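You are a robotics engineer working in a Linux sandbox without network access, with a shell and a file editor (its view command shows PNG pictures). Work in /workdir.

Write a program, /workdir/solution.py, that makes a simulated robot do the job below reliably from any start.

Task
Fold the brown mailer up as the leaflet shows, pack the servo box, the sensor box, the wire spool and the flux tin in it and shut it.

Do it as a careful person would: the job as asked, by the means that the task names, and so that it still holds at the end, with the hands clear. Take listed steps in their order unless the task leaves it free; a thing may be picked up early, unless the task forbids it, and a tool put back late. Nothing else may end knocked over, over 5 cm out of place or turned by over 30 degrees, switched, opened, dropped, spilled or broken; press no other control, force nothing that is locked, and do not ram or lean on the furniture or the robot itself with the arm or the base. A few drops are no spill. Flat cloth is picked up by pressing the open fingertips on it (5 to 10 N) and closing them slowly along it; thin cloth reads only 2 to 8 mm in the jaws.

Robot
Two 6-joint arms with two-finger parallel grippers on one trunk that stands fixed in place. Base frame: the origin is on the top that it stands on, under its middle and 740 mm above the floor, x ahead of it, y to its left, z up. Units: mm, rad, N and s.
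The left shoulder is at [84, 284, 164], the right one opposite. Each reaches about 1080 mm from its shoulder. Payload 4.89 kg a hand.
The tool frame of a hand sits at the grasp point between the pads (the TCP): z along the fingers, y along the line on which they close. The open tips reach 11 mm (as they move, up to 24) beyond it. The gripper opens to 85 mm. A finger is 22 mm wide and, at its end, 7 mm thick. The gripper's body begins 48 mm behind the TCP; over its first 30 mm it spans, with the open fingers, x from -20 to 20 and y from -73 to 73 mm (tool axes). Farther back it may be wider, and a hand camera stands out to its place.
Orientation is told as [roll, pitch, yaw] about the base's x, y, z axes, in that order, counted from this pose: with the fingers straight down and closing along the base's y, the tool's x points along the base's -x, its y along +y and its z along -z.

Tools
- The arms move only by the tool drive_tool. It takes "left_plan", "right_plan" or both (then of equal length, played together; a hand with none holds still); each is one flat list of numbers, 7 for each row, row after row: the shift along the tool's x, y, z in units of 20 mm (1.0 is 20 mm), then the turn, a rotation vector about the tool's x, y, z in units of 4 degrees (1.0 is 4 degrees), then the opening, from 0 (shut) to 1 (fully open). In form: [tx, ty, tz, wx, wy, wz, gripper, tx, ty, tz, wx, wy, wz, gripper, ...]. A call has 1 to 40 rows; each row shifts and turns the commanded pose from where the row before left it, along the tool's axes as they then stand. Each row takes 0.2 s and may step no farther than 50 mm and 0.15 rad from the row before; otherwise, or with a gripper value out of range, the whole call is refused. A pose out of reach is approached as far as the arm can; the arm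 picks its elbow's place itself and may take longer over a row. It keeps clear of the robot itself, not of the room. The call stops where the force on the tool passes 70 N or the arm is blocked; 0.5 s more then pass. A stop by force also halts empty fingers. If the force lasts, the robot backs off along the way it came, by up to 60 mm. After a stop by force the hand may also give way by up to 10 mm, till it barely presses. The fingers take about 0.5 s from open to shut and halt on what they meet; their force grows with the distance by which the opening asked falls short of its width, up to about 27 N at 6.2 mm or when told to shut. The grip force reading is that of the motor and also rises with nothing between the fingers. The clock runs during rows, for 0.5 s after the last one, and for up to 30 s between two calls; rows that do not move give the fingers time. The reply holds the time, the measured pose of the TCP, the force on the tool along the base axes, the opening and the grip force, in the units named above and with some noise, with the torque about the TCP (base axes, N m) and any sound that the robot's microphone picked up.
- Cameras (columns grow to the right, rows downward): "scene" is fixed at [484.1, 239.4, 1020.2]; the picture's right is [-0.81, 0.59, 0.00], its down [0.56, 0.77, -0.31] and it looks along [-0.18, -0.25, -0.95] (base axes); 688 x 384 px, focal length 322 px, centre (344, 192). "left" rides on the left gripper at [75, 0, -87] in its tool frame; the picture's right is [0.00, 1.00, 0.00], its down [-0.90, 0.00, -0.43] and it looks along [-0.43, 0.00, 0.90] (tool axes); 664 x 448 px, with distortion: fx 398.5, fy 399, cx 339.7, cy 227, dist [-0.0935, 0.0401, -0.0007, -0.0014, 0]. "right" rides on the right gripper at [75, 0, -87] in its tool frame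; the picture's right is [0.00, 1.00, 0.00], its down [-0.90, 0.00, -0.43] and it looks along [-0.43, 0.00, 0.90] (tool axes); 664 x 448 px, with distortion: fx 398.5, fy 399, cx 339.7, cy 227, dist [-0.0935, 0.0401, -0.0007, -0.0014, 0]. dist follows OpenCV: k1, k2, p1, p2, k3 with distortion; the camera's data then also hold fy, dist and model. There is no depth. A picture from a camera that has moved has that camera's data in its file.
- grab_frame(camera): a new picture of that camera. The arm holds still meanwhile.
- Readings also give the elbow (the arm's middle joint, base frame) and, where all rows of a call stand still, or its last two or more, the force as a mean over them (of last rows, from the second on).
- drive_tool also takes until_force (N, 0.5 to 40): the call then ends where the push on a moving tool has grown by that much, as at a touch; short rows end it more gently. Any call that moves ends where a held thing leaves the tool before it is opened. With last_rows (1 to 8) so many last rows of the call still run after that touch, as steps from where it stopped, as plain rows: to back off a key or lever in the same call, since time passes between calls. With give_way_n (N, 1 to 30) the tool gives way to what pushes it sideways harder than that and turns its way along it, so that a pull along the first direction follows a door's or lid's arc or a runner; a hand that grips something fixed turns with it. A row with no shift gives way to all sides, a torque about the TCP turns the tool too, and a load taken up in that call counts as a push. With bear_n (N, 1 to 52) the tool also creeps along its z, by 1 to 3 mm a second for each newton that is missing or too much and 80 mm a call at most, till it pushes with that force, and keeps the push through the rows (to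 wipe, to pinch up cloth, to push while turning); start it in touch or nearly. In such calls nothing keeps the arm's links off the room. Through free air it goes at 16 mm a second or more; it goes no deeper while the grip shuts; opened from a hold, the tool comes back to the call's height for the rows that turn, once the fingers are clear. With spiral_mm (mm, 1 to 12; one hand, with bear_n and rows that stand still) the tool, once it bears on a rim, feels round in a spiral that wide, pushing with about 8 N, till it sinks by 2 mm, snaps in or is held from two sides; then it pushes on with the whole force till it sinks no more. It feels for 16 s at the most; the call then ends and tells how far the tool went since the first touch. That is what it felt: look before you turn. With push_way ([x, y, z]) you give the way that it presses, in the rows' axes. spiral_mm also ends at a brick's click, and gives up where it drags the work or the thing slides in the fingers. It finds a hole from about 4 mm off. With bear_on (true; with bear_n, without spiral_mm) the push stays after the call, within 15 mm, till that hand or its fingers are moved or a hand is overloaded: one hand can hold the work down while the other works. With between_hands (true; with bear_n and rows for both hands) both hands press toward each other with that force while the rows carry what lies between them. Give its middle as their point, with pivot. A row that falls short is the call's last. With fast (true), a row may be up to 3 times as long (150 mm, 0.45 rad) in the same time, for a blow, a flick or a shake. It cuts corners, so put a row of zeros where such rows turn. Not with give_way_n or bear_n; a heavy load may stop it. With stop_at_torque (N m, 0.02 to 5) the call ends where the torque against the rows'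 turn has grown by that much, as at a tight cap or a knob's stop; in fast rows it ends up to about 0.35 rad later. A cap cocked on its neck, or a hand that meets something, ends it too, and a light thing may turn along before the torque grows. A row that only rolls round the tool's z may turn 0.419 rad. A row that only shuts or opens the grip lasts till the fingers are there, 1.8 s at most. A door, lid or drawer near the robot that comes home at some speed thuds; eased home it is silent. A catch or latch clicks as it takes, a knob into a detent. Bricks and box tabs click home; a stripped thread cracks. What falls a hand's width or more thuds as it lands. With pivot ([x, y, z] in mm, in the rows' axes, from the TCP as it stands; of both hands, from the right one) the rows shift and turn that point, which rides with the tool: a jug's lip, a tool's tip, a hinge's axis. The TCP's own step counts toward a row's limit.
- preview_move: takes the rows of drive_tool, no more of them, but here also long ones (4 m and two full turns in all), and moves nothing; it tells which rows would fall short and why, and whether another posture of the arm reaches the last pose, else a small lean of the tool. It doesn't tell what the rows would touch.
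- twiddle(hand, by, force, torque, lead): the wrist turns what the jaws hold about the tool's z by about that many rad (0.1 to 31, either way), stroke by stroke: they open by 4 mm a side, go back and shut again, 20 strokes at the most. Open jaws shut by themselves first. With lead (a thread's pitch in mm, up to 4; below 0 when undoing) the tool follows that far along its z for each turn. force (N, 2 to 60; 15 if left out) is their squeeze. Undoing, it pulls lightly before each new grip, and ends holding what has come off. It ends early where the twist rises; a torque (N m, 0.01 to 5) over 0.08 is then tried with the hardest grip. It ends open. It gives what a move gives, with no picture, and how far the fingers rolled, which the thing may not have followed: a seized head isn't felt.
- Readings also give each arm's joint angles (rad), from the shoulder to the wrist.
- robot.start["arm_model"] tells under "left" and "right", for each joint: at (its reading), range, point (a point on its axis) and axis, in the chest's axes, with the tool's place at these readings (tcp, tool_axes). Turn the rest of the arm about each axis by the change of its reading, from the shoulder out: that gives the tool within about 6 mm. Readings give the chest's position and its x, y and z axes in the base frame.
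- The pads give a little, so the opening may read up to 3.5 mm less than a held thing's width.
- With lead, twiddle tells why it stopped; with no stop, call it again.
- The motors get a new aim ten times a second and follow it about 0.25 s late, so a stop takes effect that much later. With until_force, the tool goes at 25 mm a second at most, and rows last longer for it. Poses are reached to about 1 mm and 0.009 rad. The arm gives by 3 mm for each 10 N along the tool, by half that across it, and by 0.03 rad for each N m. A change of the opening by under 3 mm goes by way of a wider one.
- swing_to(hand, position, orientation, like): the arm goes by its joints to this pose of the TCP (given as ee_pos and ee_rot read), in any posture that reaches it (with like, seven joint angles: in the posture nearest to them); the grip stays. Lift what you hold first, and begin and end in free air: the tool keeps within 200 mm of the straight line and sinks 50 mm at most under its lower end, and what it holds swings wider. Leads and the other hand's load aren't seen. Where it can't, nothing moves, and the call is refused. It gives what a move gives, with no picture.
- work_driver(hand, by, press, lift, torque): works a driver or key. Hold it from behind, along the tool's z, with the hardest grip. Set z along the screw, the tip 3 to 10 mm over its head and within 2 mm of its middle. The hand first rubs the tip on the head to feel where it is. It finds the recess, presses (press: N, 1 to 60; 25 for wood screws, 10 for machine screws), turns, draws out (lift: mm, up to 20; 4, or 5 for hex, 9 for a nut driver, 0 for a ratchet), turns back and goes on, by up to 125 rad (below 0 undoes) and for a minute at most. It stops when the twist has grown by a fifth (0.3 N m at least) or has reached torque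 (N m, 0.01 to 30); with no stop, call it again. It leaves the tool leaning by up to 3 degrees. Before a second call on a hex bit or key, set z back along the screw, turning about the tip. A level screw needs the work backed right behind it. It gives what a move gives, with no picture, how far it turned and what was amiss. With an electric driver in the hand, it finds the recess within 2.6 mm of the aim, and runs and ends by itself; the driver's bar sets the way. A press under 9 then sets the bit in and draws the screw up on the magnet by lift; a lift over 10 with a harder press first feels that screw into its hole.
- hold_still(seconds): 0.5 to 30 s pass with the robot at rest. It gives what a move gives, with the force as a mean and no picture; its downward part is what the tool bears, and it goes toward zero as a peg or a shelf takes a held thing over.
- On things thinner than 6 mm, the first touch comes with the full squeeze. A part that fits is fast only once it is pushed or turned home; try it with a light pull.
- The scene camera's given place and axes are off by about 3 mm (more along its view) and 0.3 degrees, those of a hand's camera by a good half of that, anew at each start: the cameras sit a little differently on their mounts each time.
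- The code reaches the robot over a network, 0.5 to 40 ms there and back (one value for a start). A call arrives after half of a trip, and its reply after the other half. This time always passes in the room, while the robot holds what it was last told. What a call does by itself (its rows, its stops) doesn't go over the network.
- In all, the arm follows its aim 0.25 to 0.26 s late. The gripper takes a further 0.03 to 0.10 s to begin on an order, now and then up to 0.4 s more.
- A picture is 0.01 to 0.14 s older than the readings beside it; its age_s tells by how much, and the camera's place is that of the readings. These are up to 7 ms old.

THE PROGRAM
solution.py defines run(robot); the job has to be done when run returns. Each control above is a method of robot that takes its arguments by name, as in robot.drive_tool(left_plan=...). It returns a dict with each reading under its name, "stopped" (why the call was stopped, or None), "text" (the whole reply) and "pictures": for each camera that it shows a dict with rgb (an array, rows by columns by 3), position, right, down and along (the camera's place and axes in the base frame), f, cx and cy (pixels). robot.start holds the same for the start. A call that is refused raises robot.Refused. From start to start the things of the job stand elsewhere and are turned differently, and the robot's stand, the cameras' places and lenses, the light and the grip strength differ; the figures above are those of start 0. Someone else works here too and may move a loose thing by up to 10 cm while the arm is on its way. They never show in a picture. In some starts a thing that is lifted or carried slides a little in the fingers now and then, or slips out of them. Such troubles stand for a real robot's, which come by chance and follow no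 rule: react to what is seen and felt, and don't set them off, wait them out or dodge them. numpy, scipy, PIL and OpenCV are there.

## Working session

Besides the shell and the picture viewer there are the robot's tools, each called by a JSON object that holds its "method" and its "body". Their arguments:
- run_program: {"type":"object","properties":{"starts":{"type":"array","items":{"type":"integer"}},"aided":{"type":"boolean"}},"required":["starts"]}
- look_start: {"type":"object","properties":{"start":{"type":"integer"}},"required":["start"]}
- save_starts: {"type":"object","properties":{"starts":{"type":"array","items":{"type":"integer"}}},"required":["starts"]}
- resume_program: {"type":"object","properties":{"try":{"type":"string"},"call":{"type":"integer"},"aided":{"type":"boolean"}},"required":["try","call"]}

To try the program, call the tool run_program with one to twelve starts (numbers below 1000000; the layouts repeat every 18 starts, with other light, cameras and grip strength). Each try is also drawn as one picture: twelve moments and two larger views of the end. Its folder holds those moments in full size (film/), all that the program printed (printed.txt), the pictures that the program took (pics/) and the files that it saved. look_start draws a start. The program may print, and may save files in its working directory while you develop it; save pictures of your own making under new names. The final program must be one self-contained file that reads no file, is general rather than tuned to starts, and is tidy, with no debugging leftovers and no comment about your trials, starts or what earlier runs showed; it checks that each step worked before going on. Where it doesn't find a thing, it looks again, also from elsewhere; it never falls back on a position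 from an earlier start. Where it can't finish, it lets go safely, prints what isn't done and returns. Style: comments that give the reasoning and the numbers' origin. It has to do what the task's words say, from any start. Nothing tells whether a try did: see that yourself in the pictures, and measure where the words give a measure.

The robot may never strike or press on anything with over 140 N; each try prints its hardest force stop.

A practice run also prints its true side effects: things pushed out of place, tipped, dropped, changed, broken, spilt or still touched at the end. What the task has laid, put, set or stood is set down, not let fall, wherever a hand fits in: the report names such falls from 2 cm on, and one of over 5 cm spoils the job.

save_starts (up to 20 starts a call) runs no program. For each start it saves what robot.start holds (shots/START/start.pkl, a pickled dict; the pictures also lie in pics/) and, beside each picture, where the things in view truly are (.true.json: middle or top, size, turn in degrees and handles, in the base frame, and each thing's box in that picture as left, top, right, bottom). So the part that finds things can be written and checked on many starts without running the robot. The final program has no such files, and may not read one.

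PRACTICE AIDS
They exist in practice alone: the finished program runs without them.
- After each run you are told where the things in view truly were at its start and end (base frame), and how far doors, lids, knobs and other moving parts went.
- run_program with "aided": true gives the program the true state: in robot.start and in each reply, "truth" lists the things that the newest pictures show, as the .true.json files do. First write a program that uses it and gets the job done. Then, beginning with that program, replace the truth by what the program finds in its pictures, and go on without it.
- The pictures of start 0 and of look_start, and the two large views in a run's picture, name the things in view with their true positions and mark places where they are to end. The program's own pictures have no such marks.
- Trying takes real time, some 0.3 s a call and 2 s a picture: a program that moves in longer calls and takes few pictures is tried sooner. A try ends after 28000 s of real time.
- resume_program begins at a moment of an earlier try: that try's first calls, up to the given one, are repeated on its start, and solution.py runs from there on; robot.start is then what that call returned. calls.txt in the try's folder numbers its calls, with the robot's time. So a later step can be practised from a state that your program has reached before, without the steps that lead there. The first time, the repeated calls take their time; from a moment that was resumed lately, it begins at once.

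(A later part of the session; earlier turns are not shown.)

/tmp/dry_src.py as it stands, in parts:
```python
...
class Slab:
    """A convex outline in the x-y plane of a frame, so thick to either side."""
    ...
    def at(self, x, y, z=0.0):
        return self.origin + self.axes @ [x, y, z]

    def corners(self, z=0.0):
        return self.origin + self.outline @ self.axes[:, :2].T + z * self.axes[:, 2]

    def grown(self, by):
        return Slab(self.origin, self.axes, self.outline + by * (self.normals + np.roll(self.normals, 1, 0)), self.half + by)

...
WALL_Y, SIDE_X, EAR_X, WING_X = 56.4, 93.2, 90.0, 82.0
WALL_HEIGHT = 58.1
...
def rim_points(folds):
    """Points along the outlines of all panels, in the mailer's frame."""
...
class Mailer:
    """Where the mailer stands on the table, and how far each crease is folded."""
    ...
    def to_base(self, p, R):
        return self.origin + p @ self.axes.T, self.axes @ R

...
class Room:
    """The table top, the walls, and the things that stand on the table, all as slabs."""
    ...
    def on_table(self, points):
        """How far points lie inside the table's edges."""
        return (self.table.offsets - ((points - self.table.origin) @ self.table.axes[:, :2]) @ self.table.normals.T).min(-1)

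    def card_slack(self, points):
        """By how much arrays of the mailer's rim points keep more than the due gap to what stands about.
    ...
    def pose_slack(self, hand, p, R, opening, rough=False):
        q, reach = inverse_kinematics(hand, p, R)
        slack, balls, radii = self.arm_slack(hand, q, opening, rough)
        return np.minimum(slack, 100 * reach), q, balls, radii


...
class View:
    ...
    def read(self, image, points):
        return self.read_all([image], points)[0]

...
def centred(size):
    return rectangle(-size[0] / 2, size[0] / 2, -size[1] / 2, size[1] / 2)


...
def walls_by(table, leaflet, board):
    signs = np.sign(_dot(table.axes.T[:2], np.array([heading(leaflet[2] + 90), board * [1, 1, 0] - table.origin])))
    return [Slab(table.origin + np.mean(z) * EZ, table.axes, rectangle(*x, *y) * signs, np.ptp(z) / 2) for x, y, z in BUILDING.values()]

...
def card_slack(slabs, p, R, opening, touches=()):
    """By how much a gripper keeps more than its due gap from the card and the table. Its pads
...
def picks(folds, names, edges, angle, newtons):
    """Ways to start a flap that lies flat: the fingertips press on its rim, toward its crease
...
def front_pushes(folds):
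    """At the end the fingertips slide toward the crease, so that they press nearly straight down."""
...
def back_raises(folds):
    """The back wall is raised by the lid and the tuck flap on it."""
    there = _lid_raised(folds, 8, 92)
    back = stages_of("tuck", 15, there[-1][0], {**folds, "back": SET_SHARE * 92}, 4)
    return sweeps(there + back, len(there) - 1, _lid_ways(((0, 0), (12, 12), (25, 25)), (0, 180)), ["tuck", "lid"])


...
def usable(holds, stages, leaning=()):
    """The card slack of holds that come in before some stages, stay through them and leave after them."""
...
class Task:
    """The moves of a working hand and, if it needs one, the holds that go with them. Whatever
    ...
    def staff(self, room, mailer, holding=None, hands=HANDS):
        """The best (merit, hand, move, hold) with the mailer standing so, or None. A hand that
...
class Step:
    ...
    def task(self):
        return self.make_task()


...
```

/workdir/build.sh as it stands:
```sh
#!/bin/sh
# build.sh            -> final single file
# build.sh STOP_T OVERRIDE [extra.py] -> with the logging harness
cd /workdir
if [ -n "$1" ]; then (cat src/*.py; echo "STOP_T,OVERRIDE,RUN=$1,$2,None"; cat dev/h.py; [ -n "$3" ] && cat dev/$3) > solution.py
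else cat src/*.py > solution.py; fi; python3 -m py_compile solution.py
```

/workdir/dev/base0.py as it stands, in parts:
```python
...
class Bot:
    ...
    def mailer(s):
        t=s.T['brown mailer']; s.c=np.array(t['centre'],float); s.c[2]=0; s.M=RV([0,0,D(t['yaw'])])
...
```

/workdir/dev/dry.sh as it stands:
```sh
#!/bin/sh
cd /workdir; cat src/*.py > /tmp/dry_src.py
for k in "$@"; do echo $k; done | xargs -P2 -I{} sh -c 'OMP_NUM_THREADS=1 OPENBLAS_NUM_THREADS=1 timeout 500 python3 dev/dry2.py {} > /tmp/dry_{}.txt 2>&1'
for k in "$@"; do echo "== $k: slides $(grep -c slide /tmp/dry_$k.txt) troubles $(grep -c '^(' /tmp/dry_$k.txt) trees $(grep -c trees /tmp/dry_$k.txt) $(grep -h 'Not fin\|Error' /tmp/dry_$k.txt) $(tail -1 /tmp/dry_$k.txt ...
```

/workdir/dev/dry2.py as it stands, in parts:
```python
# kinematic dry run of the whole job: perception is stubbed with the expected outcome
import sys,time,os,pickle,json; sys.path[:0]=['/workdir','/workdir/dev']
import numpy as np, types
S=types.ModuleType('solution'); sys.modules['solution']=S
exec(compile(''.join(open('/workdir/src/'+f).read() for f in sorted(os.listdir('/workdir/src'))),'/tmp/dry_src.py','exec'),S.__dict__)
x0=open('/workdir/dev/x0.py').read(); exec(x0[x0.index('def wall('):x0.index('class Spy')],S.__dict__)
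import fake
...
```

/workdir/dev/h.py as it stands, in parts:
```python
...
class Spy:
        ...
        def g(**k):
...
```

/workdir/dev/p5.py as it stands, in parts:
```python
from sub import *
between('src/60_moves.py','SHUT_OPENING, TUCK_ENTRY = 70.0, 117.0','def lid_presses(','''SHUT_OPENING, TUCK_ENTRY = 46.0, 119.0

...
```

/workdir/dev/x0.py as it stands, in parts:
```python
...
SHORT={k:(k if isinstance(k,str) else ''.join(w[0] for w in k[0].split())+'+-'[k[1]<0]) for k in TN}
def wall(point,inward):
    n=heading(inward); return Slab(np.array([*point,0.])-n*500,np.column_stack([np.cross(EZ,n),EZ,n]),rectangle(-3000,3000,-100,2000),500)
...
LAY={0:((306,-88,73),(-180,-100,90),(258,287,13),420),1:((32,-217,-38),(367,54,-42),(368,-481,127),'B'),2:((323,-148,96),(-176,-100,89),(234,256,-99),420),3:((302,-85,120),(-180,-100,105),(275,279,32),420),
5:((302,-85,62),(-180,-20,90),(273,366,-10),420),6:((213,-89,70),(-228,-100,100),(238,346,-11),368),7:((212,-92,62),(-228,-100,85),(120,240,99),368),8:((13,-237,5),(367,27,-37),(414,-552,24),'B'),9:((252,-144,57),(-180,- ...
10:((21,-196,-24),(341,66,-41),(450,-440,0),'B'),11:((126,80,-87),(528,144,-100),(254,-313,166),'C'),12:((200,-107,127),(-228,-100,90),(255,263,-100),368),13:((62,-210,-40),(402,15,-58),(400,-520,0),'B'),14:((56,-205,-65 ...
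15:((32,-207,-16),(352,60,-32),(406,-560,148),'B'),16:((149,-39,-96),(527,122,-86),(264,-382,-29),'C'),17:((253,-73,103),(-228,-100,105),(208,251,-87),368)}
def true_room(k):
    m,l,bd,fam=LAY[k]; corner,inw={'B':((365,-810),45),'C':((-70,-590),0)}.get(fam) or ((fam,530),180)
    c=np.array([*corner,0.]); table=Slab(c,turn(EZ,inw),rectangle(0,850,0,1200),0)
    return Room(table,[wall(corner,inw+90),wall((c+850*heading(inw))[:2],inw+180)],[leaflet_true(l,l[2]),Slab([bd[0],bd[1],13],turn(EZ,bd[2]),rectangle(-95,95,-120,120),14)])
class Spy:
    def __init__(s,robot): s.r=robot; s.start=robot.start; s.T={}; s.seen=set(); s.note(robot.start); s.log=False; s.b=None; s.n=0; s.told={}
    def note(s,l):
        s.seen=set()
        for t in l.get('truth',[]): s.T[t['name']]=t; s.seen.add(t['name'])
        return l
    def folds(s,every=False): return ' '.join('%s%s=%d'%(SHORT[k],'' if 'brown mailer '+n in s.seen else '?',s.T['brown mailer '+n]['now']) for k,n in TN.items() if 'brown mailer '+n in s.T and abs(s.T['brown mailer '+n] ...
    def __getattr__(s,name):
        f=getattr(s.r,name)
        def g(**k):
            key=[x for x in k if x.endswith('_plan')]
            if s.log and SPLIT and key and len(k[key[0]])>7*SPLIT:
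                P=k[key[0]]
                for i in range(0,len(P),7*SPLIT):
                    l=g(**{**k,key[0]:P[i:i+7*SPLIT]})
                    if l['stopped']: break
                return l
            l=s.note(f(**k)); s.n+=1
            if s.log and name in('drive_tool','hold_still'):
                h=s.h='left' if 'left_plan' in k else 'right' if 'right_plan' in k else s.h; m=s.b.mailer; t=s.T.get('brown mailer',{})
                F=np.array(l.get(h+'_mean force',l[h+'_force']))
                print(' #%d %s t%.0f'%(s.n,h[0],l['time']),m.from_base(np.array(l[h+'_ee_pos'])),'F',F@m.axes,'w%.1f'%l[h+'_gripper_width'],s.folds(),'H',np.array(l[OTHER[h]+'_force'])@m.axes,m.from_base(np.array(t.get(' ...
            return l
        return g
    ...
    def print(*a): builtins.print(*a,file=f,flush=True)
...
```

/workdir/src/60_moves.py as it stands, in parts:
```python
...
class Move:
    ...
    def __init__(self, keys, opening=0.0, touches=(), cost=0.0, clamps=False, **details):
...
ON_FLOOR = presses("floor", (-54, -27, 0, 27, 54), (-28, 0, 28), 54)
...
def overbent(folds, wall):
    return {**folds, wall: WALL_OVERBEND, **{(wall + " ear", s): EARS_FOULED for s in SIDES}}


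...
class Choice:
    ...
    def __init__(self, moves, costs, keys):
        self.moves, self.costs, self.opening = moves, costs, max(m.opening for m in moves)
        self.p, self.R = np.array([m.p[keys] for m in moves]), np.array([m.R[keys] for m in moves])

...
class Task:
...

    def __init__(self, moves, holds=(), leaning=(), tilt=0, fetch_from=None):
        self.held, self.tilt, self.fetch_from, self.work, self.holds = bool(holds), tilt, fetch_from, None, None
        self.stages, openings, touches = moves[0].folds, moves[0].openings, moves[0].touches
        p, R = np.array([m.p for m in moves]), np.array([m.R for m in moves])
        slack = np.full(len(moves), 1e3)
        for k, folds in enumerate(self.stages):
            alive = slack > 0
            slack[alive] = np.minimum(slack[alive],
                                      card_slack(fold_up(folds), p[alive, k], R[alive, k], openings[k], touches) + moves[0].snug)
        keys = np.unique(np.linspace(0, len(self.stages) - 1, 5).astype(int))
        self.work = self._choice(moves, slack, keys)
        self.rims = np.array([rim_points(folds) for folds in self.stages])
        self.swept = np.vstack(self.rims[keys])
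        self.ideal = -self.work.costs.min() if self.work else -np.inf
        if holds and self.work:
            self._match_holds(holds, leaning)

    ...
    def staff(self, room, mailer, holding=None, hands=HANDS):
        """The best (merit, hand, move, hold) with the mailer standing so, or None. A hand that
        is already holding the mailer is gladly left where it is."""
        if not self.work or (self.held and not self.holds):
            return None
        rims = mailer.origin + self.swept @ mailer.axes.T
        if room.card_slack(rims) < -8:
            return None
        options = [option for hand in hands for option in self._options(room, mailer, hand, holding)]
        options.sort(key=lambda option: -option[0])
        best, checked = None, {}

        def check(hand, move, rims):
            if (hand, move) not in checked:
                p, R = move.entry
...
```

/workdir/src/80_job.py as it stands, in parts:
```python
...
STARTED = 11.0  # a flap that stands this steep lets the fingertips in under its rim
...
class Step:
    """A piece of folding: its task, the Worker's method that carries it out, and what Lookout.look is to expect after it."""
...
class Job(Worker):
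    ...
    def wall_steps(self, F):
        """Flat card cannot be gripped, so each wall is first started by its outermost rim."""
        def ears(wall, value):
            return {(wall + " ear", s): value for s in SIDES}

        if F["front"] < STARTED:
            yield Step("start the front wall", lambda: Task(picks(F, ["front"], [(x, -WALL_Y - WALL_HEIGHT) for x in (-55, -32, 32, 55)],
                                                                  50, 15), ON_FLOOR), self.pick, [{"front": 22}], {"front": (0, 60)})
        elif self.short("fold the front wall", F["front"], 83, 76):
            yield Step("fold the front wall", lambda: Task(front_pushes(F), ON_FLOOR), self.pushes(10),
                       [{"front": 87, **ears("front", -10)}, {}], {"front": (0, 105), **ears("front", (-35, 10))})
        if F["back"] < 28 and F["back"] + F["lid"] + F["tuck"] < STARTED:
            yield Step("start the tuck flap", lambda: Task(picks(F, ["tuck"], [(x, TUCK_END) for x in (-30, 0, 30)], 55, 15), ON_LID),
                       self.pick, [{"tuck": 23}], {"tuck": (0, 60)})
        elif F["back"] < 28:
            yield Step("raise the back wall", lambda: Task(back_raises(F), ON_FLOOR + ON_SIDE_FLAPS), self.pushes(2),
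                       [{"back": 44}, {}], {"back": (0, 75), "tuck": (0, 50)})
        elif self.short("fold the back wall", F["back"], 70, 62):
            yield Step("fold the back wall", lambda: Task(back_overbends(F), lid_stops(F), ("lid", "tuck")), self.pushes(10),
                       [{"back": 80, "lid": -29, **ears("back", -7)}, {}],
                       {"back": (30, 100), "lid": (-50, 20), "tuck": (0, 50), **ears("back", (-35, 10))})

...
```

```bash
cd /workdir; cat > /tmp/map.py <<'EOF'
import sys,os,types; sys.path[:0]=['/workdir','/workdir/dev']
import numpy as np
S=types.ModuleType('solution'); sys.modules['solution']=S
exec(compile(''.join(open('/workdir/src/'+f).read() for f in sorted(os.listdir('/workdir/src'))),'/tmp/dry_src.py','exec'),S.__dict__)
x0=open('/workdir/dev/x0.py').read(); exec(x0[x0.index('def wall('):x0.index('class Spy')],S.__dict__)
k=int(sys.argv[1]); r=S.true_room(k); bd=S.LAY[k][2]; tb=S.Slab(r.table.at(425,600),r.table.axes,S.centred(S.TABLE),0.)
margin=float(sys.argv[3]) if len(sys.argv)>3 else 8
room=S.Room(tb,S.walls_by(tb,np.array(S.LAY[k][1]),np.array(bd)),[r.things[0].grown(margin),r.things[1].grown(margin/4)])
print(S.LAY[k], r.things[0].corners(), tb.corners())
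yaw=float(sys.argv[2])
def show(name,F,task):
    print(name,'ideal',task.ideal)
    xs=np.arange(-20,400,25); print('     ',*['%4d'%x for x in xs])
    for y in np.arange(300,-200,-25):
        row=[]
        for x in xs:
            m=S.Mailer(x,y,yaw,F)
            if room.card_slack(m.origin+S.rim_points(F)@m.axes.T)<0 or room.on_table(m.origin)<75: row.append('   #'); continue
            st=task.staff(room,m); row.append('   .' if not st else '%4.0f'%(st[0]-task.ideal))
        print('%5d'%y,*row)
F=dict(S.FLAT)
show('start front',F,S.Task(S.picks(F,["front"],[(x,-S.WALL_Y-S.WALL_HEIGHT) for x in (-55,-32,32,55)],50,15),S.ON_FLOOR))
F={**F,'front':22}
show('fold front',F,S.Task(S.front_pushes(F),S.ON_FLOOR))
F={**S.FLAT,'tuck':23}
show('raise back',F,S.Task(S.back_raises(F),S.ON_FLOOR+S.ON_SIDE_FLAPS))
F={**S.FLAT,'tuck':23,'back':44,'front':22}
show('fold front, back raised',F,S.Task(S.front_pushes(F),S.ON_FLOOR))
EOF
grep -n "margin\|def survey" src/72_look.py; python3 /tmp/map.py 11 -88
```

```text
95:    def find_room(self, views, margin):
106:        self.room = Room(table, walls_by(table, leaflet, board), [self.leaflet.grown(margin), loaded_board.grown(margin / 4)])
109:    def survey(self):
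((126, 80, -87), (528, 144, -100), (254, -313, 166), 'C') [[470.27186938 369.44946869   0.        ]
 [396.64504205 -48.10901858   0.        ]
 [565.74204105 -77.92538186 267.65871816]
 [639.36886838 339.63310541 267.65871816]] [[ -70. -590.    0.]
 [ 780. -590.    0.]
 [ 780.  610.    0.]
 [ -70.  610.    0.]]
start front ideal -0.015624967317151964
       -20    5   30   55   80  105  130  155  180  205  230  255  280  305  330  355  380
  300    #    .    .    .    .    .    .    #    #    #    #    #    #    #    #    #    #
  275    #    .    .    .    .    .    .    #    #    #    #    #    #    #    #    #    #
  250    #    .    .    .    .    .    .    #    #    #    #    #    #    #    #    #    #
  225    #    .    .    .    .    .    .    #    #    #    #    #    #    #    #    #    #
  200    #    .    .    .    .    .    #    #    #    #    #    #    #    #    #    #    #
  175    #    .    .    .    .    .    #    #    #    #    #    #    #    #    #    #    #
  150    #    .    .    .    .    .    #    #    #    #    #    #    #    #    #    #    #
  125    #   -2    .    .    .    .    #    #    #    #    #    #    #    #    #    #    #
  100    #   -1    .    .    .    .    #    #    #    #    #    #    #    #    #    #    #
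   75    #   -2    .    .    .    #    #    #    #    #    #    #    #    #    #    #    #
   50    #    .   -3    .    .    #    #    #    #    #    #    #    #    #    #    #    #
   25    #    .  -13    .    .    #    #    #    #    #    #    #    #    #    #    #    #
    0    #    .    .    .    .    #    #    #    #    #    #    #    #    #    #    #    #
  -25    #    .    .    .    #    #    #    #    #    #    #    #    #    #    #    #    #
  -50    #    #    #    #    #    #    #    #    #    #    #    #    #    #    #    #    #
  -75    #    #    #    #    #    #    #    #    #    #    #    #    #    #    #    #    #
 -100    #    #    #    #    #    #    #    #    #    #    #    #    #    #    #    #    #
 -125    #    #    #    #    #    #    #    #    #    #    #    #    #    #    #    #    #
 -150    #    #    #    #    #    #    #    #    #    #    #    #    #    #    #    #    #
 -175    #    #    #    #    #    #    #    #    #    #    #    #    #    #    #    #    #
fold front ideal -1.0836233189984905
       -20    5   30   55   80  105  130  155  180  205  230  255  280  305  330  355  380
  300    #    .    .    .    #    #    #    #    #    #    #    #    #    #    #    #    #
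  275    #    .    .    .    #    #    #    #    #    #    #    #    #    #    #    #    #
  250    #    .    .    .    #    #    #    #    #    #    #    #    #    #    #    #    #
  225    #    .    .    .    .    #    #    #    #    #    #    #    #    #    #    #    #
  200    #    .    .    #    #    #    #    #    #    #    #    #    #    #    #    #    #
  175    #    .    .    #    #    #    #    #    #    #    #    #    #    #    #    #    #
  150    #    .    #    #    #    #    #    #    #    #    #    #    #    #    #    #    #
  125    #    .    #    #    #    #    #    #    #    #    #    #    #    #    #    #    #
  100    #    .    #    #    #    #    #    #    #    #    #    #    #    #    #    #    #
   75    #    .    #    #    #    #    #    #    #    #    #    #    #    #    #    #    #
   50    #    .    .    #    #    #    #    #    #    #    #    #    #    #    #    #    #
   25    #    .    .    #    #    #    #    #    #    #    #    #    #    #    #    #    #
    0    #    .    .    #    #    #    #    #    #    #    #    #    #    #    #    #    #
  -25    #    .    .    #    #    #    #    #    #    #    #    #    #    #    #    #    #
  -50    #    #    #    #    #    #    #    #    #    #    #    #    #    #    #    #    #
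  -75    #    #    #    #    #    #    #    #    #    #    #    #    #    #    #    #    #
 -100    #    #    #    #    #    #    #    #    #    #    #    #    #    #    #    #    #
 -125    #    #    #    #    #    #    #    #    #    #    #    #    #    #    #    #    #
 -150    #    #    #    #    #    #    #    #    #    #    #    #    #    #    #    #    #
 -175    #    #    #    #    #    #    #    #    #    #    #    #    #    #    #    #    #
raise back ideal -4.948996308779249e-14
       -20    5   30   55   80  105  130  155  180  205  230  255  280  305  330  355  380
  300    #    .    .    .    .    .    .    .    #    #    #    #    #    #    #    #    #
  275    #    .    .    .    .    .    .    #    #    #    #    #    #    #    #    #    #
  250    #    .    .    .    .    .    .    #    #    #    #    #    #    #    #    #    #
  225    #    .    .    .    .    .    .    #    #    #    #    #    #    #    #    #    #
  200    #    .    .    .    .    .    .    #    #    #    #    #    #    #    #    #    #
  175    #    .    .    .    .    .    .    #    #    #    #    #    #    #    #    #    #
  150    #    .    .    .    .    .    .    #    #    #    #    #    #    #    #    #    #
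  125    #    .  -15    .  -15    .    #    #    #    #    #    #    #    #    #    #    #
  100    #  -10  -13  -15  -14    .    #    #    #    #    #    #    #    #    #    #    #
   75    #  -12  -15  -15    .    .    #    #    #    #    #    #    #    #    #    #    #
   50    #   -9  -11   -7  -10    .    #    #    #    #    #    #    #    #    #    #    #
   25    #   -5   -6   -6  -16    .    #    #    #    #    #    #    #    #    #    #    #
    0    #   -5   -5   -5  -12    .    #    #    #    #    #    #    #    #    #    #    #
  -25    #  -10  -10   -8    #    #    #    #    #    #    #    #    #    #    #    #    #
  -50    #    #    #    #    #    #    #    #    #    #    #    #    #    #    #    #    #
  -75    #    #    #    #    #    #    #    #    #    #    #    #    #    #    #    #    #
 -100    #    #    #    #    #    #    #    #    #    #    #    #    #    #    #    #    #
 -125    #    #    #    #    #    #    #    #    #    #    #    #    #    #    #    #    #
 -150    #    #    #    #    #    #    #    #    #    #    #    #    #    #    #    #    #
 -175    #    #    #    #    #    #    #    #    #    #    #    #    #    #    #    #    #
fold front, back raised ideal -1.274469734411041
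       -20    5   30   55   80  105  130  155  180  205  230  255  280  305  330  355  380
  300    #    #    #    #    #    #    #    #    #    #    #    #   -5   -5    #    #    #
  275    #    #    #    #    #    #    #    #    #    #    #   -3   -3    #    #    #    #
  250    #    #    #    #    #    #    #    #    #    #    #   -3   -3    #    #    #    #
  225    #    #    #    .    .    #    #    #    #    #   -5   -3   -3    #    #    #    #
  200    #    #    .    #    #    #    #    #    #   -8   -6   -5   -3    #    #    #    #
  175    #    .    .    #    #    #    #    .   -6   -4   -3   -3   -1    #    #    #    #
  150    #    .    #    #    #    #    #    #   -9   -7   -5   -4   -2    #    #    #    #
  125    #    .    #    #    #    #    #    #   -9   -9   -9   -5    #    #    #    #    #
  100    #    .    #    #    #    #    #    #   -6   -5   -5   -5    #    #    #    #    #
   75    #    .    #    #    #    #    #    #   -6   -4   -3   -3    #    #    #    #    #
   50    #    .    .    #    #    #    #    #    #    #    #    #    #    #    #    #    #
   25    #    .    .    #    #    #    #    #    #    #    #    #    #    #    #    #    #
    0    #    .    .    #    #    #    #    #    #    #    #    #    #    #    #    #    #
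  -25    #    .    .    #    #    #    #    #    #    #    #    #    #    #    #    #    #
  -50    #    .    .    #    #    #    #    #    #    #    #    #    #    #    #    #    #
  -75    #    .    #    #    #    #    #    #    #    #    #    #    #    #    #    #    #
 -100    #    .    #    #    #    #    #    #    #    #    #    #    #    #    #    #    #
 -125    #    .    .    #    #    #    #    #    #    #    #    #    #    #    #    #    #
 -150    #    .    .    #    #    #    #    #    #    #    #    #    #    #    #    #    #
 -175    #    .    .    #    #    #    #    #    #    #    #    #    #    #    #    #    #
```

```bash
cd /workdir; python3 - <<'EOF'
from dev.sub import *
sub('src/60_moves.py','''    def __init__(self, moves, holds=(), leaning=(), tilt=0, fetch_from=None):
''','''    def __init__(self, moves, holds=(), leaning=(), tilt=0, fetch_from=None, sequel=()):
        """sequel lists the folds of a later step, for which the card has to have room at the same place."""
''')
sub('src/60_moves.py','''        self.swept = np.vstack(self.rims[keys])
''','''        self.swept = np.vstack(self.rims[keys])
        self.room_needed = np.vstack([self.swept, *map(rim_points, sequel)])
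''')
sub('src/60_moves.py','''        rims = mailer.origin + self.swept @ mailer.axes.T
        if room''','''        rims = mailer.origin + self.room_needed @ mailer.axes.T
        if room''')
sub('src/80_job.py','''            yield Step("start the front wall", lambda: Task(picks(F, ["front"], [(x, -WALL_Y - WALL_HEIGHT) for x in (-55, -32, 32, 55)],
                                                                  50, 15), ON_FLOOR), self.pick, [{"front": 22}], {"front": (0, 60)})
''','''            # Once started it no longer passes under the mast, so it is started only where it can stand up.
            edges, upright = [(x, -WALL_Y - WALL_HEIGHT) for x in (-55, -32, 32, 55)], [{**F, "front": 90}, overbent(F, "front")]
            yield Step("start the front wall", lambda: Task(picks(F, ["front"], edges, 50, 15), ON_FLOOR, sequel=upright),
                       self.pick, [{"front": 22}], {"front": (0, 60)})
''')
EOF
dev/dry.sh 11.1 11.2 11.3 11.4 16.2 16.3 16.4 16.5 11.5 11.6 31.1 31.2 1.2 8.2 10.2 14.2 15.2 2.1 3.1 5.1
```

```text
Still running in the background as job /tmp/bash_jobs.1000/e8833c7d774a (pid 11225).
```

```bash
cat /tmp/bash_jobs.1000/e8833c7d774a/stdout /tmp/bash_jobs.1000/e8833c7d774a/stderr
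```

```text
== 11.1: slides 10 troubles 1 trees 0  END t=1018 cpu=88 pics=95
== 11.2: slides 11 troubles 0 trees 2  END t=1026 cpu=77 pics=95
== 11.3: slides 8 troubles 0 trees 1  END t=980 cpu=65 pics=88
== 11.4: slides 13 troubles 2 trees 0  END t=1173 cpu=113 pics=105
== 16.2: slides 3 troubles 14 trees 0 Not finished: the hands find no way to fold the front wall. END t=328 cpu=62 pics=45
== 16.3: slides 14 troubles 0 trees 1  END t=1116 cpu=109 pics=109
== 16.4: slides 8 troubles 0 trees 1  END t=1020 cpu=76 pics=94
== 16.5: slides 11 troubles 0 trees 0  END t=1057 cpu=72 pics=98
== 11.5: slides 9 troubles 0 trees 1  END t=1003 cpu=79 pics=93
== 11.6: slides 12 troubles 3 trees 2  END t=1092 cpu=87 pics=98
== 31.1: slides 5 troubles 0 trees 0  END t=931 cpu=41 pics=87
== 31.2: slides 9 troubles 0 trees 4  END t=958 cpu=59 pics=82
== 1.2: slides 9 troubles 0 trees 0  END t=965 cpu=49 pics=85
== 8.2: slides 13 troubles 0 trees 3  END t=1098 cpu=66 pics=94
== 10.2: slides 7 troubles 0 trees 3  END t=1007 cpu=43 pics=90
== 14.2: slides 14 troubles 0 trees 3  END t=1106 cpu=58 pics=98
== 15.2: slides 8 troubles 1 trees 2  END t=1060 cpu=52 pics=85
== 2.1: slides 5 troubles 0 trees 1  END t=904 cpu=42 pics=82
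== 3.1: slides 5 troubles 0 trees 1  END t=907 cpu=33 pics=83
== 5.1: slides 6 troubles 0 trees 4  END t=916 cpu=45 pics=82
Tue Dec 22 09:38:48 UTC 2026
```

```bash
cd /workdir; grep -v trees /tmp/dry_16.2.txt | head -40; for k in 11.1 11.4 11.6 15.2; do echo == $k; grep -B3 -A2 '^(' /tmp/dry_$k.txt | head -40; done
```

```text
   slide left drag [148.7 -36.5 -96.1] [148.7 -78.5 -96.1] 4
   t=68 cpu=9 -1.4/-1.4 right start the tuck flap
   slide left drag [149.  -79.3 -96.2] [163.  -37.3 -96.2] 4
   t=112 cpu=11 -11.7/-0.0 left start the front wall
(the hands find no way to fold the front wall)
   slide left drag [164.9 -35.2 -95.9] [164.9 -77.2 -95.9] 4
(the hands find no way to fold the front wall)
(the hands find no way to fold the front wall)
(the hands find no way to fold the front wall)
   t=177 cpu=36 8.6/-0.0 left raise the back wall
   t=216 cpu=38 -2.1/-0.4 right fold the back wall
(the hands find no way to fold the front wall)
(the hands find no way to fold the front wall)
(the hands find no way to fold the front wall)
(the hands find no way to fold the front wall)
(the hands find no way to fold the front wall)
(the hands find no way to fold the front wall)
(the hands find no way to fold the front wall)
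(the hands find no way to fold the front wall)
(the hands find no way to fold the front wall)
(the hands find no way to fold the front wall)
Not finished: the hands find no way to fold the front wall.
Not packed: servo box, sensor box, wire spool, flux tin
The mailer is not known to be shut.
END t=328 cpu=62 pics=45
== 11.1
   slide left drag [ 96.8 120.7 -89.2] [ 54.8  -5.3 -89.2] 10
   slide left drag [ 98.9  37.6 -89.7] [ 56.9  -4.4 -89.7] 4
   t=123 cpu=45 -4.7/-0.0 right raise the back wall
(the hands find no way to start the front wall)
   slide left drag [ 56.6  -5.3 -89.6] [280.6 246.7 -89.6] 19
   t=197 cpu=51 -2.7/-0.4 right fold the back wall
== 11.4
   slide left drag [ 97.8 120.3 -88.3] [ 69.8  50.3 -88.3] 6
   slide left drag [ 97.9  93.2 -89.3] [ 55.9  -4.8 -89.3] 8
   t=141 cpu=60 -6.3/-0.0 right raise the back wall
(the hands find no way to start the front wall)
(the hands find no way to start the front wall)
   slide left drag [ 53.6  21.5 -89.9] [151.6  63.5 -89.9] 8
   t=222 cpu=68 3.8/-0.4 right fold the back wall
== 11.6
   slide left drag [141.5 134.4 -87.2] [267.5  36.4 -87.2] 10
   slide left drag [212.4  93.5 -87.5] [268.4  37.5 -87.5] 5
   t=186 cpu=22 -1.5/-1.1 left fold the front wall
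(the hands find no way to raise the back wall)
(the hands find no way to raise the back wall)
(the hands find no way to raise the back wall)
   slide left clamp [269.   42.5 -90.6] [157.   14.5 -45.6] 9
   t=255 cpu=46 5.3/-0.0 left raise the back wall
== 15.2
   slide left clamp [  29.2 -205.   -18. ] [ 337.2 -345.    42. ] 14
   t=136 cpu=5 -1.4/-1.4 left start the tuck flap
   slide left clamp [ 335.5 -342.3   42.5] [-140.5 -174.3   72.5] 18
(the right arm cannot make way)
   slide right clamp [ 336.1 -340.    43.2] [-139.9 -116.   118.2] 18
   t=195 cpu=14 -1.7/-0.0 right raise the back wall
```

```bash
cd /workdir; python3 - <<'EOF'
s=open('/tmp/map.py').read()
s=s[:s.index('F=dict(S.FLAT)')]+'''
def drags(F):
    grips=[g for g in S.DRAG_GRIPS if g.p[3,1]<S.LID_Y or F['back']<5]; grips=[g for g,sl in zip(grips,S.usable(grips,[F])) if sl>0]
    P=np.array([g.p for g in grips]); R=np.array([g.R for g in grips]); print('drags',len(grips))
    xs=np.arange(-20,400,25); print('     ',*['%5d'%x for x in xs])
    for y in np.arange(250,-200,-25):
        row=[]
        for x in xs:
            m=S.Mailer(x,y,yaw,F)
            if room.card_slack(m.origin+S.rim_points(F)@m.axes.T)<0 or room.on_table(m.origin)<75: row.append('    #'); continue
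            n=[(room.pose_slack(h,*m.to_base(P,R),54.)[0].min(1)>0).sum() for h in ('left','right')]
            row.append('%2d/%-2d'%tuple(n))
        print('%5d'%y,*row)
F={**S.FLAT,'tuck':23,'front':22}
drags(F)
show('fold front',F,S.Task(S.front_pushes(F),S.ON_FLOOR))
F={**S.FLAT,'tuck':23,'back':80,'lid':-29,'front':22}
drags(F)
show('fold front, back folded',F,S.Task(S.front_pushes(F),S.ON_FLOOR))
'''
s=s.replace('np.arange(300,-200,-25)','np.arange(250,-200,-25)')
open('/tmp/map2.py','w').write(s)
EOF
python3 /tmp/map2.py 16 -96; sed -n 92,135p src/72_look.py
```

```text
((149, -39, -96), (527, 122, -86), (264, -382, -29), 'C') [[416.44547874 326.78695718   0.        ]
 [446.02222361 -96.18020013   0.        ]
 [617.3095502  -84.20262346 267.65871816]
 [587.73280533 338.76453385 267.65871816]] [[ -70. -590.    0.]
 [ 780. -590.    0.]
 [ 780.  610.    0.]
 [ -70.  610.    0.]]
drags 190
        -20     5    30    55    80   105   130   155   180   205   230   255   280   305   330   355   380
  250     # 32/104 31/100     #     #     #     #     #     #     #     #     #     #     #     #     #     #
  225     # 46/135 47/133 59/132     #     #     #     #     #     #     #     #     #     #     #     #     #
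  200     # 73/138 75/149 72/154 76/150     #     #     #     #     #     #     #     #     #     #     #     #
  175     # 90/114 90/129 91/142     #     #     #     #     #     #     #     #     #     #     #     #     #
  150     # 124/108 122/116     #     #     #     #     #     #     #     #     #     #     #     #     #     #
  125     # 118/93 118/99     #     #     #     #     #     #     #     #     #     #     #     #     #     #
  100     # 73/69     #     #     #     #     #     #     #     #     #     #     #     #     #     #     #
   75     # 64/60     #     #     #     #     #     #     #     #     #     #     #     #     #     #     #
   50     # 62/59 66/63     #     #     #     #     #     #     #     #     #     #     #     #     #     #
   25     # 64/57 69/61     #     #     #     #     #     #     #     #     #     #     #     #     #     #
    0     # 62/55 67/57     #     #     #     #     #     #     #     #     #     #     #     #     #     #
  -25     # 59/49 67/54     #     #     #     #     #     #     #     #     #     #     #     #     #     #
  -50     # 60/36     #     #     #     #     #     #     #     #     #     #     #     #     #     #     #
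  -75     # 60/27     #     #     #     #     #     #     #     #     #     #     #     #     #     #     #
 -100     # 76/25     #     #     #     #     #     #     #     #     #     #     #     #     #     #     #
 -125     #     #     #     #     #     #     #     #     #     #     #     #     #     #     #     #     #
 -150     #     #     #     #     #     #     #     #     #     #     #     #     #     #     #     #     #
 -175     #     #     #     #     #     #     #     #     #     #     #     #     #     #     #     #     #
fold front ideal -1.0836233189984905
       -20    5   30   55   80  105  130  155  180  205  230  255  280  305  330  355  380
  250    #    .    .    #    #    #    #    #    #    #    #    #    #    #    #    #    #
  225    #    .    .    .    #    #    #    #    #    #    #    #    #    #    #    #    #
  200    #    .    .    .    .    #    #    #    #    #    #    #    #    #    #    #    #
  175    #    .    .    .    #    #    #    #    #    #    #    #    #    #    #    #    #
  150    #    .    .    #    #    #    #    #    #    #    #    #    #    #    #    #    #
  125    #    .    .    #    #    #    #    #    #    #    #    #    #    #    #    #    #
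  100    #    .    #    #    #    #    #    #    #    #    #    #    #    #    #    #    #
   75    #    .    #    #    #    #    #    #    #    #    #    #    #    #    #    #    #
   50    #    .    .    #    #    #    #    #    #    #    #    #    #    #    #    #    #
   25    #    .    .    #    #    #    #    #    #    #    #    #    #    #    #    #    #
    0    #    .    .    #    #    #    #    #    #    #    #    #    #    #    #    #    #
  -25    #    .    .    #    #    #    #    #    #    #    #    #    #    #    #    #    #
  -50    #    .    #    #    #    #    #    #    #    #    #    #    #    #    #    #    #
  -75    #    .    #    #    #    #    #    #    #    #    #    #    #    #    #    #    #
 -100    #    .    #    #    #    #    #    #    #    #    #    #    #    #    #    #    #
 -125    #    #    #    #    #    #    #    #    #    #    #    #    #    #    #    #    #
 -150    #    #    #    #    #    #    #    #    #    #    #    #    #    #    #    #    #
 -175    #    #    #    #    #    #    #    #    #    #    #    #    #    #    #    #    #
drags 68
        -20     5    30    55    80   105   130   155   180   205   230   255   280   305   330   355   380
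  250     #     #     #     #     #     #     #     #     #     #     # 11/60 22/61 29/63     #     #     #
  225     #     #     #  8/32     #     #     #     #     #     # 13/61 22/59 30/63 33/64     #     #     #
  200     # 18/38 13/47  9/47  9/43     #     #     #     # 13/59 24/63 34/64 34/64 42/65     #     #     #
  175     #     # 21/23 19/33     #     #     #     # 31/59 36/63 38/63 41/65 42/65 48/65     #     #     #
  150     #     # 41/17     #     #     #     #     # 38/59 40/64 40/63 44/65 48/65 53/65     #     #     #
  125     #     # 35/10     #     #     #     #     #     # 44/59 47/63 52/65 53/65 56/65     #     #     #
  100     #     #     #     #     #     #     #     #     # 53/59 56/63 55/65 55/65 56/65     #     #     #
   75     #     #     #     #     #     #     #     #     # 57/58 58/62 57/65 57/65 60/65     #     #     #
   50     #  0/0   0/0      #     #     #     #     #     # 61/59 65/62 65/65 62/65 60/65     #     #     #
   25     #  0/0   0/0      #     #     #     #     # 48/47 61/57 66/63 68/65 65/65 62/67     #     #     #
    0     #  0/0   0/0      #     #     #     #     # 51/47     # 67/64 67/64 68/67 65/68     #     #     #
  -25     #  0/0   0/0      #     #     #     #     # 51/43     #     #     #     #     #     #     #     #
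  -50     #  0/0      #     #     #     #     #     #     #     #     #     #     #     #     #     #     #
  -75     #  0/0      #     #     #     #     #     #     #     #     #     #     #     #     #     #     #
 -100     #  3/0      #     #     #     #     #     #     #     #     #     #     #     #     #     #     #
 -125     #  5/0      #     #     #     #     #     #     #     #     #     #     #     #     #     #     #
 -150     # 13/0      #     #     #     #     #     #     #     #     #     #     #     #     #     #     #
 -175     # 17/0      #     #     #     #     #     #     #     #     #     #     #     #     #     #     #
fold front, back folded ideal -2.475056193090777
       -20    5   30   55   80  105  130  155  180  205  230  255  280  305  330  355  380
  250    #    #    #    #    #    #    #    #    #    #    #   -6   -7   -4    #    #    #
  225    #    #    #    .    #    #    #    #    #    #   -8   -6   -4   -3    #    #    #
  200    #    .    .    .    .    #    #    #    #    .   -9   -4   -3   -3    #    #    #
  175    #    #    .    .    #    #    #    #    .    .   -5   -3   -3   -3    #    #    #
  150    #    #    .    #    #    #    #    #    .    .   -7   -3   -3   -3    #    #    #
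  125    #    #    .    #    #    #    #    #    #    .    .   -6   -3   -3    #    #    #
  100    #    #    #    #    #    #    #    #    #    .    .    .   -5   -3    #    #    #
   75    #    #    #    #    #    #    #    #    #    .    .    .   -7   -3    #    #    #
   50    #    .    .    #    #    #    #    #    #    .    .    .    .   -8    #    #    #
   25    #    .    .    #    #    #    #    #    .    .    .    .    .    .    #    #    #
    0    #    .    .    #    #    #    #    #    .    #    .    .   -8   -5    #    #    #
  -25    #    .    .    #    #    #    #    #    .    #    #    #    #    #    #    #    #
  -50    #    .    #    #    #    #    #    #    #    #    #    #    #    #    #    #    #
  -75    #    .    #    #    #    #    #    #    #    #    #    #    #    #    #    #    #
 -100    #    .    #    #    #    #    #    #    #    #    #    #    #    #    #    #    #
 -125    #    .    #    #    #    #    #    #    #    #    #    #    #    #    #    #    #
 -150    #    .    #    #    #    #    #    #    #    #    #    #    #    #    #    #    #
 -175    #    .    #    #    #    #    #    #    #    #    #    #    #    #    #    #    #
                    + (4 * contest.doubts(eye, shown).sum() if contest else 0))
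        return self.of_mailer(self.view_from_best(weights @ rims.points / weights.sum(), distances, doubt, hands))

    def find_room(self, views, margin):
        """Returns whether all was plainly seen. The leaflet and the board are taken so much bigger than they are."""
        table = find_table(views)
        leaflet, leaflet_score = find_leaflet(views, table)
        self.leaflet = leaflet_slab(leaflet)
        views = [view.without(self.leaflet.corners()) for view in views]
        blank, blank_score = find_blank(views, table)
        self.mailer = Mailer(*blank)
        board, board_score = find_board(views, table, self.mailer)
        self.board = Slab([*board[:2], BOARD_TOP / 2], turn(EZ, board[2]), centred(BOARD), BOARD_TOP / 2)
        loaded_board = Slab([*board[:2], 13], self.board.axes, centred(BOARD), 14)
        self.room = Room(table, walls_by(table, leaflet, board), [self.leaflet.grown(margin), loaded_board.grown(margin / 4)])
        return min(leaflet_score, blank_score, board_score) > 0.25

    def survey(self):
        """A first guess at the room from the start's pictures is enough to go and look at its parts."""
        views = [self.view(camera, picture) for camera, picture in self.arms.robot.start["pictures"].items()]
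        self.find_room(views, 40)
        for distances in ((450, 550), (350, 620), (400, 500)):
            for points, facing in ((self.board.corners(), EZ), (self.leaflet.corners(), self.leaflet.axes[:, 2]),
                                   (self.mailer.origin + rim_points(FLAT) @ self.mailer.axes.T, EZ)):
                with contextlib.suppress(Trouble):
                    views.append(self.view_points(np.vstack([points, points.mean(0)]), distances, facing))
            views.append(self.view("scene"))
            if self.find_room(views, 0):
                break
            self.find_room(views, 40)
            views = views[-8:]
        else:
            raise Trouble("the blank, the board or the leaflet was not found")
        self.calibrate()
        for view in views:
            self.note_things(view)

    def calibrate(self):
        """The flat blank, seen from several sides, tells how the hands' cameras sit on their mounts."""
        state, views = state_of(self.mailer), []
        spread, wanted = spreads(30, 0.01, 0.65), spreads(1.0, np.inf, 0.16)
        wanted[CAMERA_SLOTS["scene"]] = np.inf
        fit = Fit(state, np.diag(spread ** -2.0), spread, 1.0)
        for hand in HANDS:
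```

```bash
cd /workdir; python3 - <<'EOF'
from dev.sub import *
sub('src/60_moves.py','''fetch_from=None, sequel=()):
        """sequel lists the folds of a later step, for which the card has to have room at the same place."""
''','''fetch_from=None, sequel=None):
        """A sequel is a later task that has to be possible at the same place."""
        self.sequel = sequel
''')
sub('src/60_moves.py','''        self.room_needed = np.vstack([self.swept, *map(rim_points, sequel)])
''','')
sub('src/60_moves.py','''        rims = mailer.origin + self.room_needed @ mailer.axes.T
        if room.card_slack(rims) < -8:
''','''        rims = mailer.origin + self.swept @ mailer.axes.T
        if room.card_slack(rims) < -8 or (self.sequel and not self.sequel.staff(room, mailer)):
''')
sub('src/80_job.py','''            # Once started it no longer passes under the mast, so it is started only where it can stand up.
            edges, upright = [(x, -WALL_Y - WALL_HEIGHT) for x in (-55, -32, 32, 55)], [{**F, "front": 90}, overbent(F, "front")]
            yield Step("start the front wall", lambda: Task(picks(F, ["front"], edges, 50, 15), ON_FLOOR, sequel=upright),
                       self.pick, [{"front": 22}], {"front": (0, 60)})
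''','''            yield Step("start the front wall", start_front, self.pick, [{"front": 22}], {"front": (0, 60)})
''')
sub('src/80_job.py','''        if F["front"] < STARTED:
''','''        def start_front():
            """Once started, the wall no longer passes under the mast, and a blank that is still long may be wedged for good."""
            sequel = Task(front_pushes({**F, "front": 22}), ON_FLOOR) if F["back"] < 28 else None
            return Task(picks(F, ["front"], [(x, -WALL_Y - WALL_HEIGHT) for x in (-55, -32, 32, 55)], 50, 15), ON_FLOOR, sequel=sequel)

        if F["front"] < STARTED:
''')
EOF
timeout 570 dev/dry.sh 16.2 11.1 16.6 11.7 16.7 11.8 1.3 8.3 10.3 14.3 15.3 31.3
```

```text
== 16.2: slides 9 troubles 0 trees 0  END t=1012 cpu=104 pics=91
== 11.1: slides 10 troubles 1 trees 0  END t=1018 cpu=117 pics=95
== 16.6: slides 7 troubles 0 trees 0  END t=1005 cpu=80 pics=96
== 11.7: slides 10 troubles 0 trees 0  END t=996 cpu=83 pics=90
== 16.7: slides 9 troubles 0 trees 0  END t=1044 cpu=66 pics=94
== 11.8: slides 7 troubles 0 trees 2  END t=973 cpu=63 pics=89
== 1.3: slides 11 troubles 0 trees 6  END t=1106 cpu=68 pics=92
== 8.3: slides 10 troubles 0 trees 5  END t=1046 cpu=82 pics=91
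== 10.3: slides 6 troubles 0 trees 2  END t=870 cpu=47 pics=81
== 14.3: slides 11 troubles 0 trees 5  END t=1023 cpu=73 pics=88
== 15.3: slides 10 troubles 0 trees 3  END t=994 cpu=54 pics=83
== 31.3: slides 7 troubles 0 trees 5  END t=1002 cpu=55 pics=85
```

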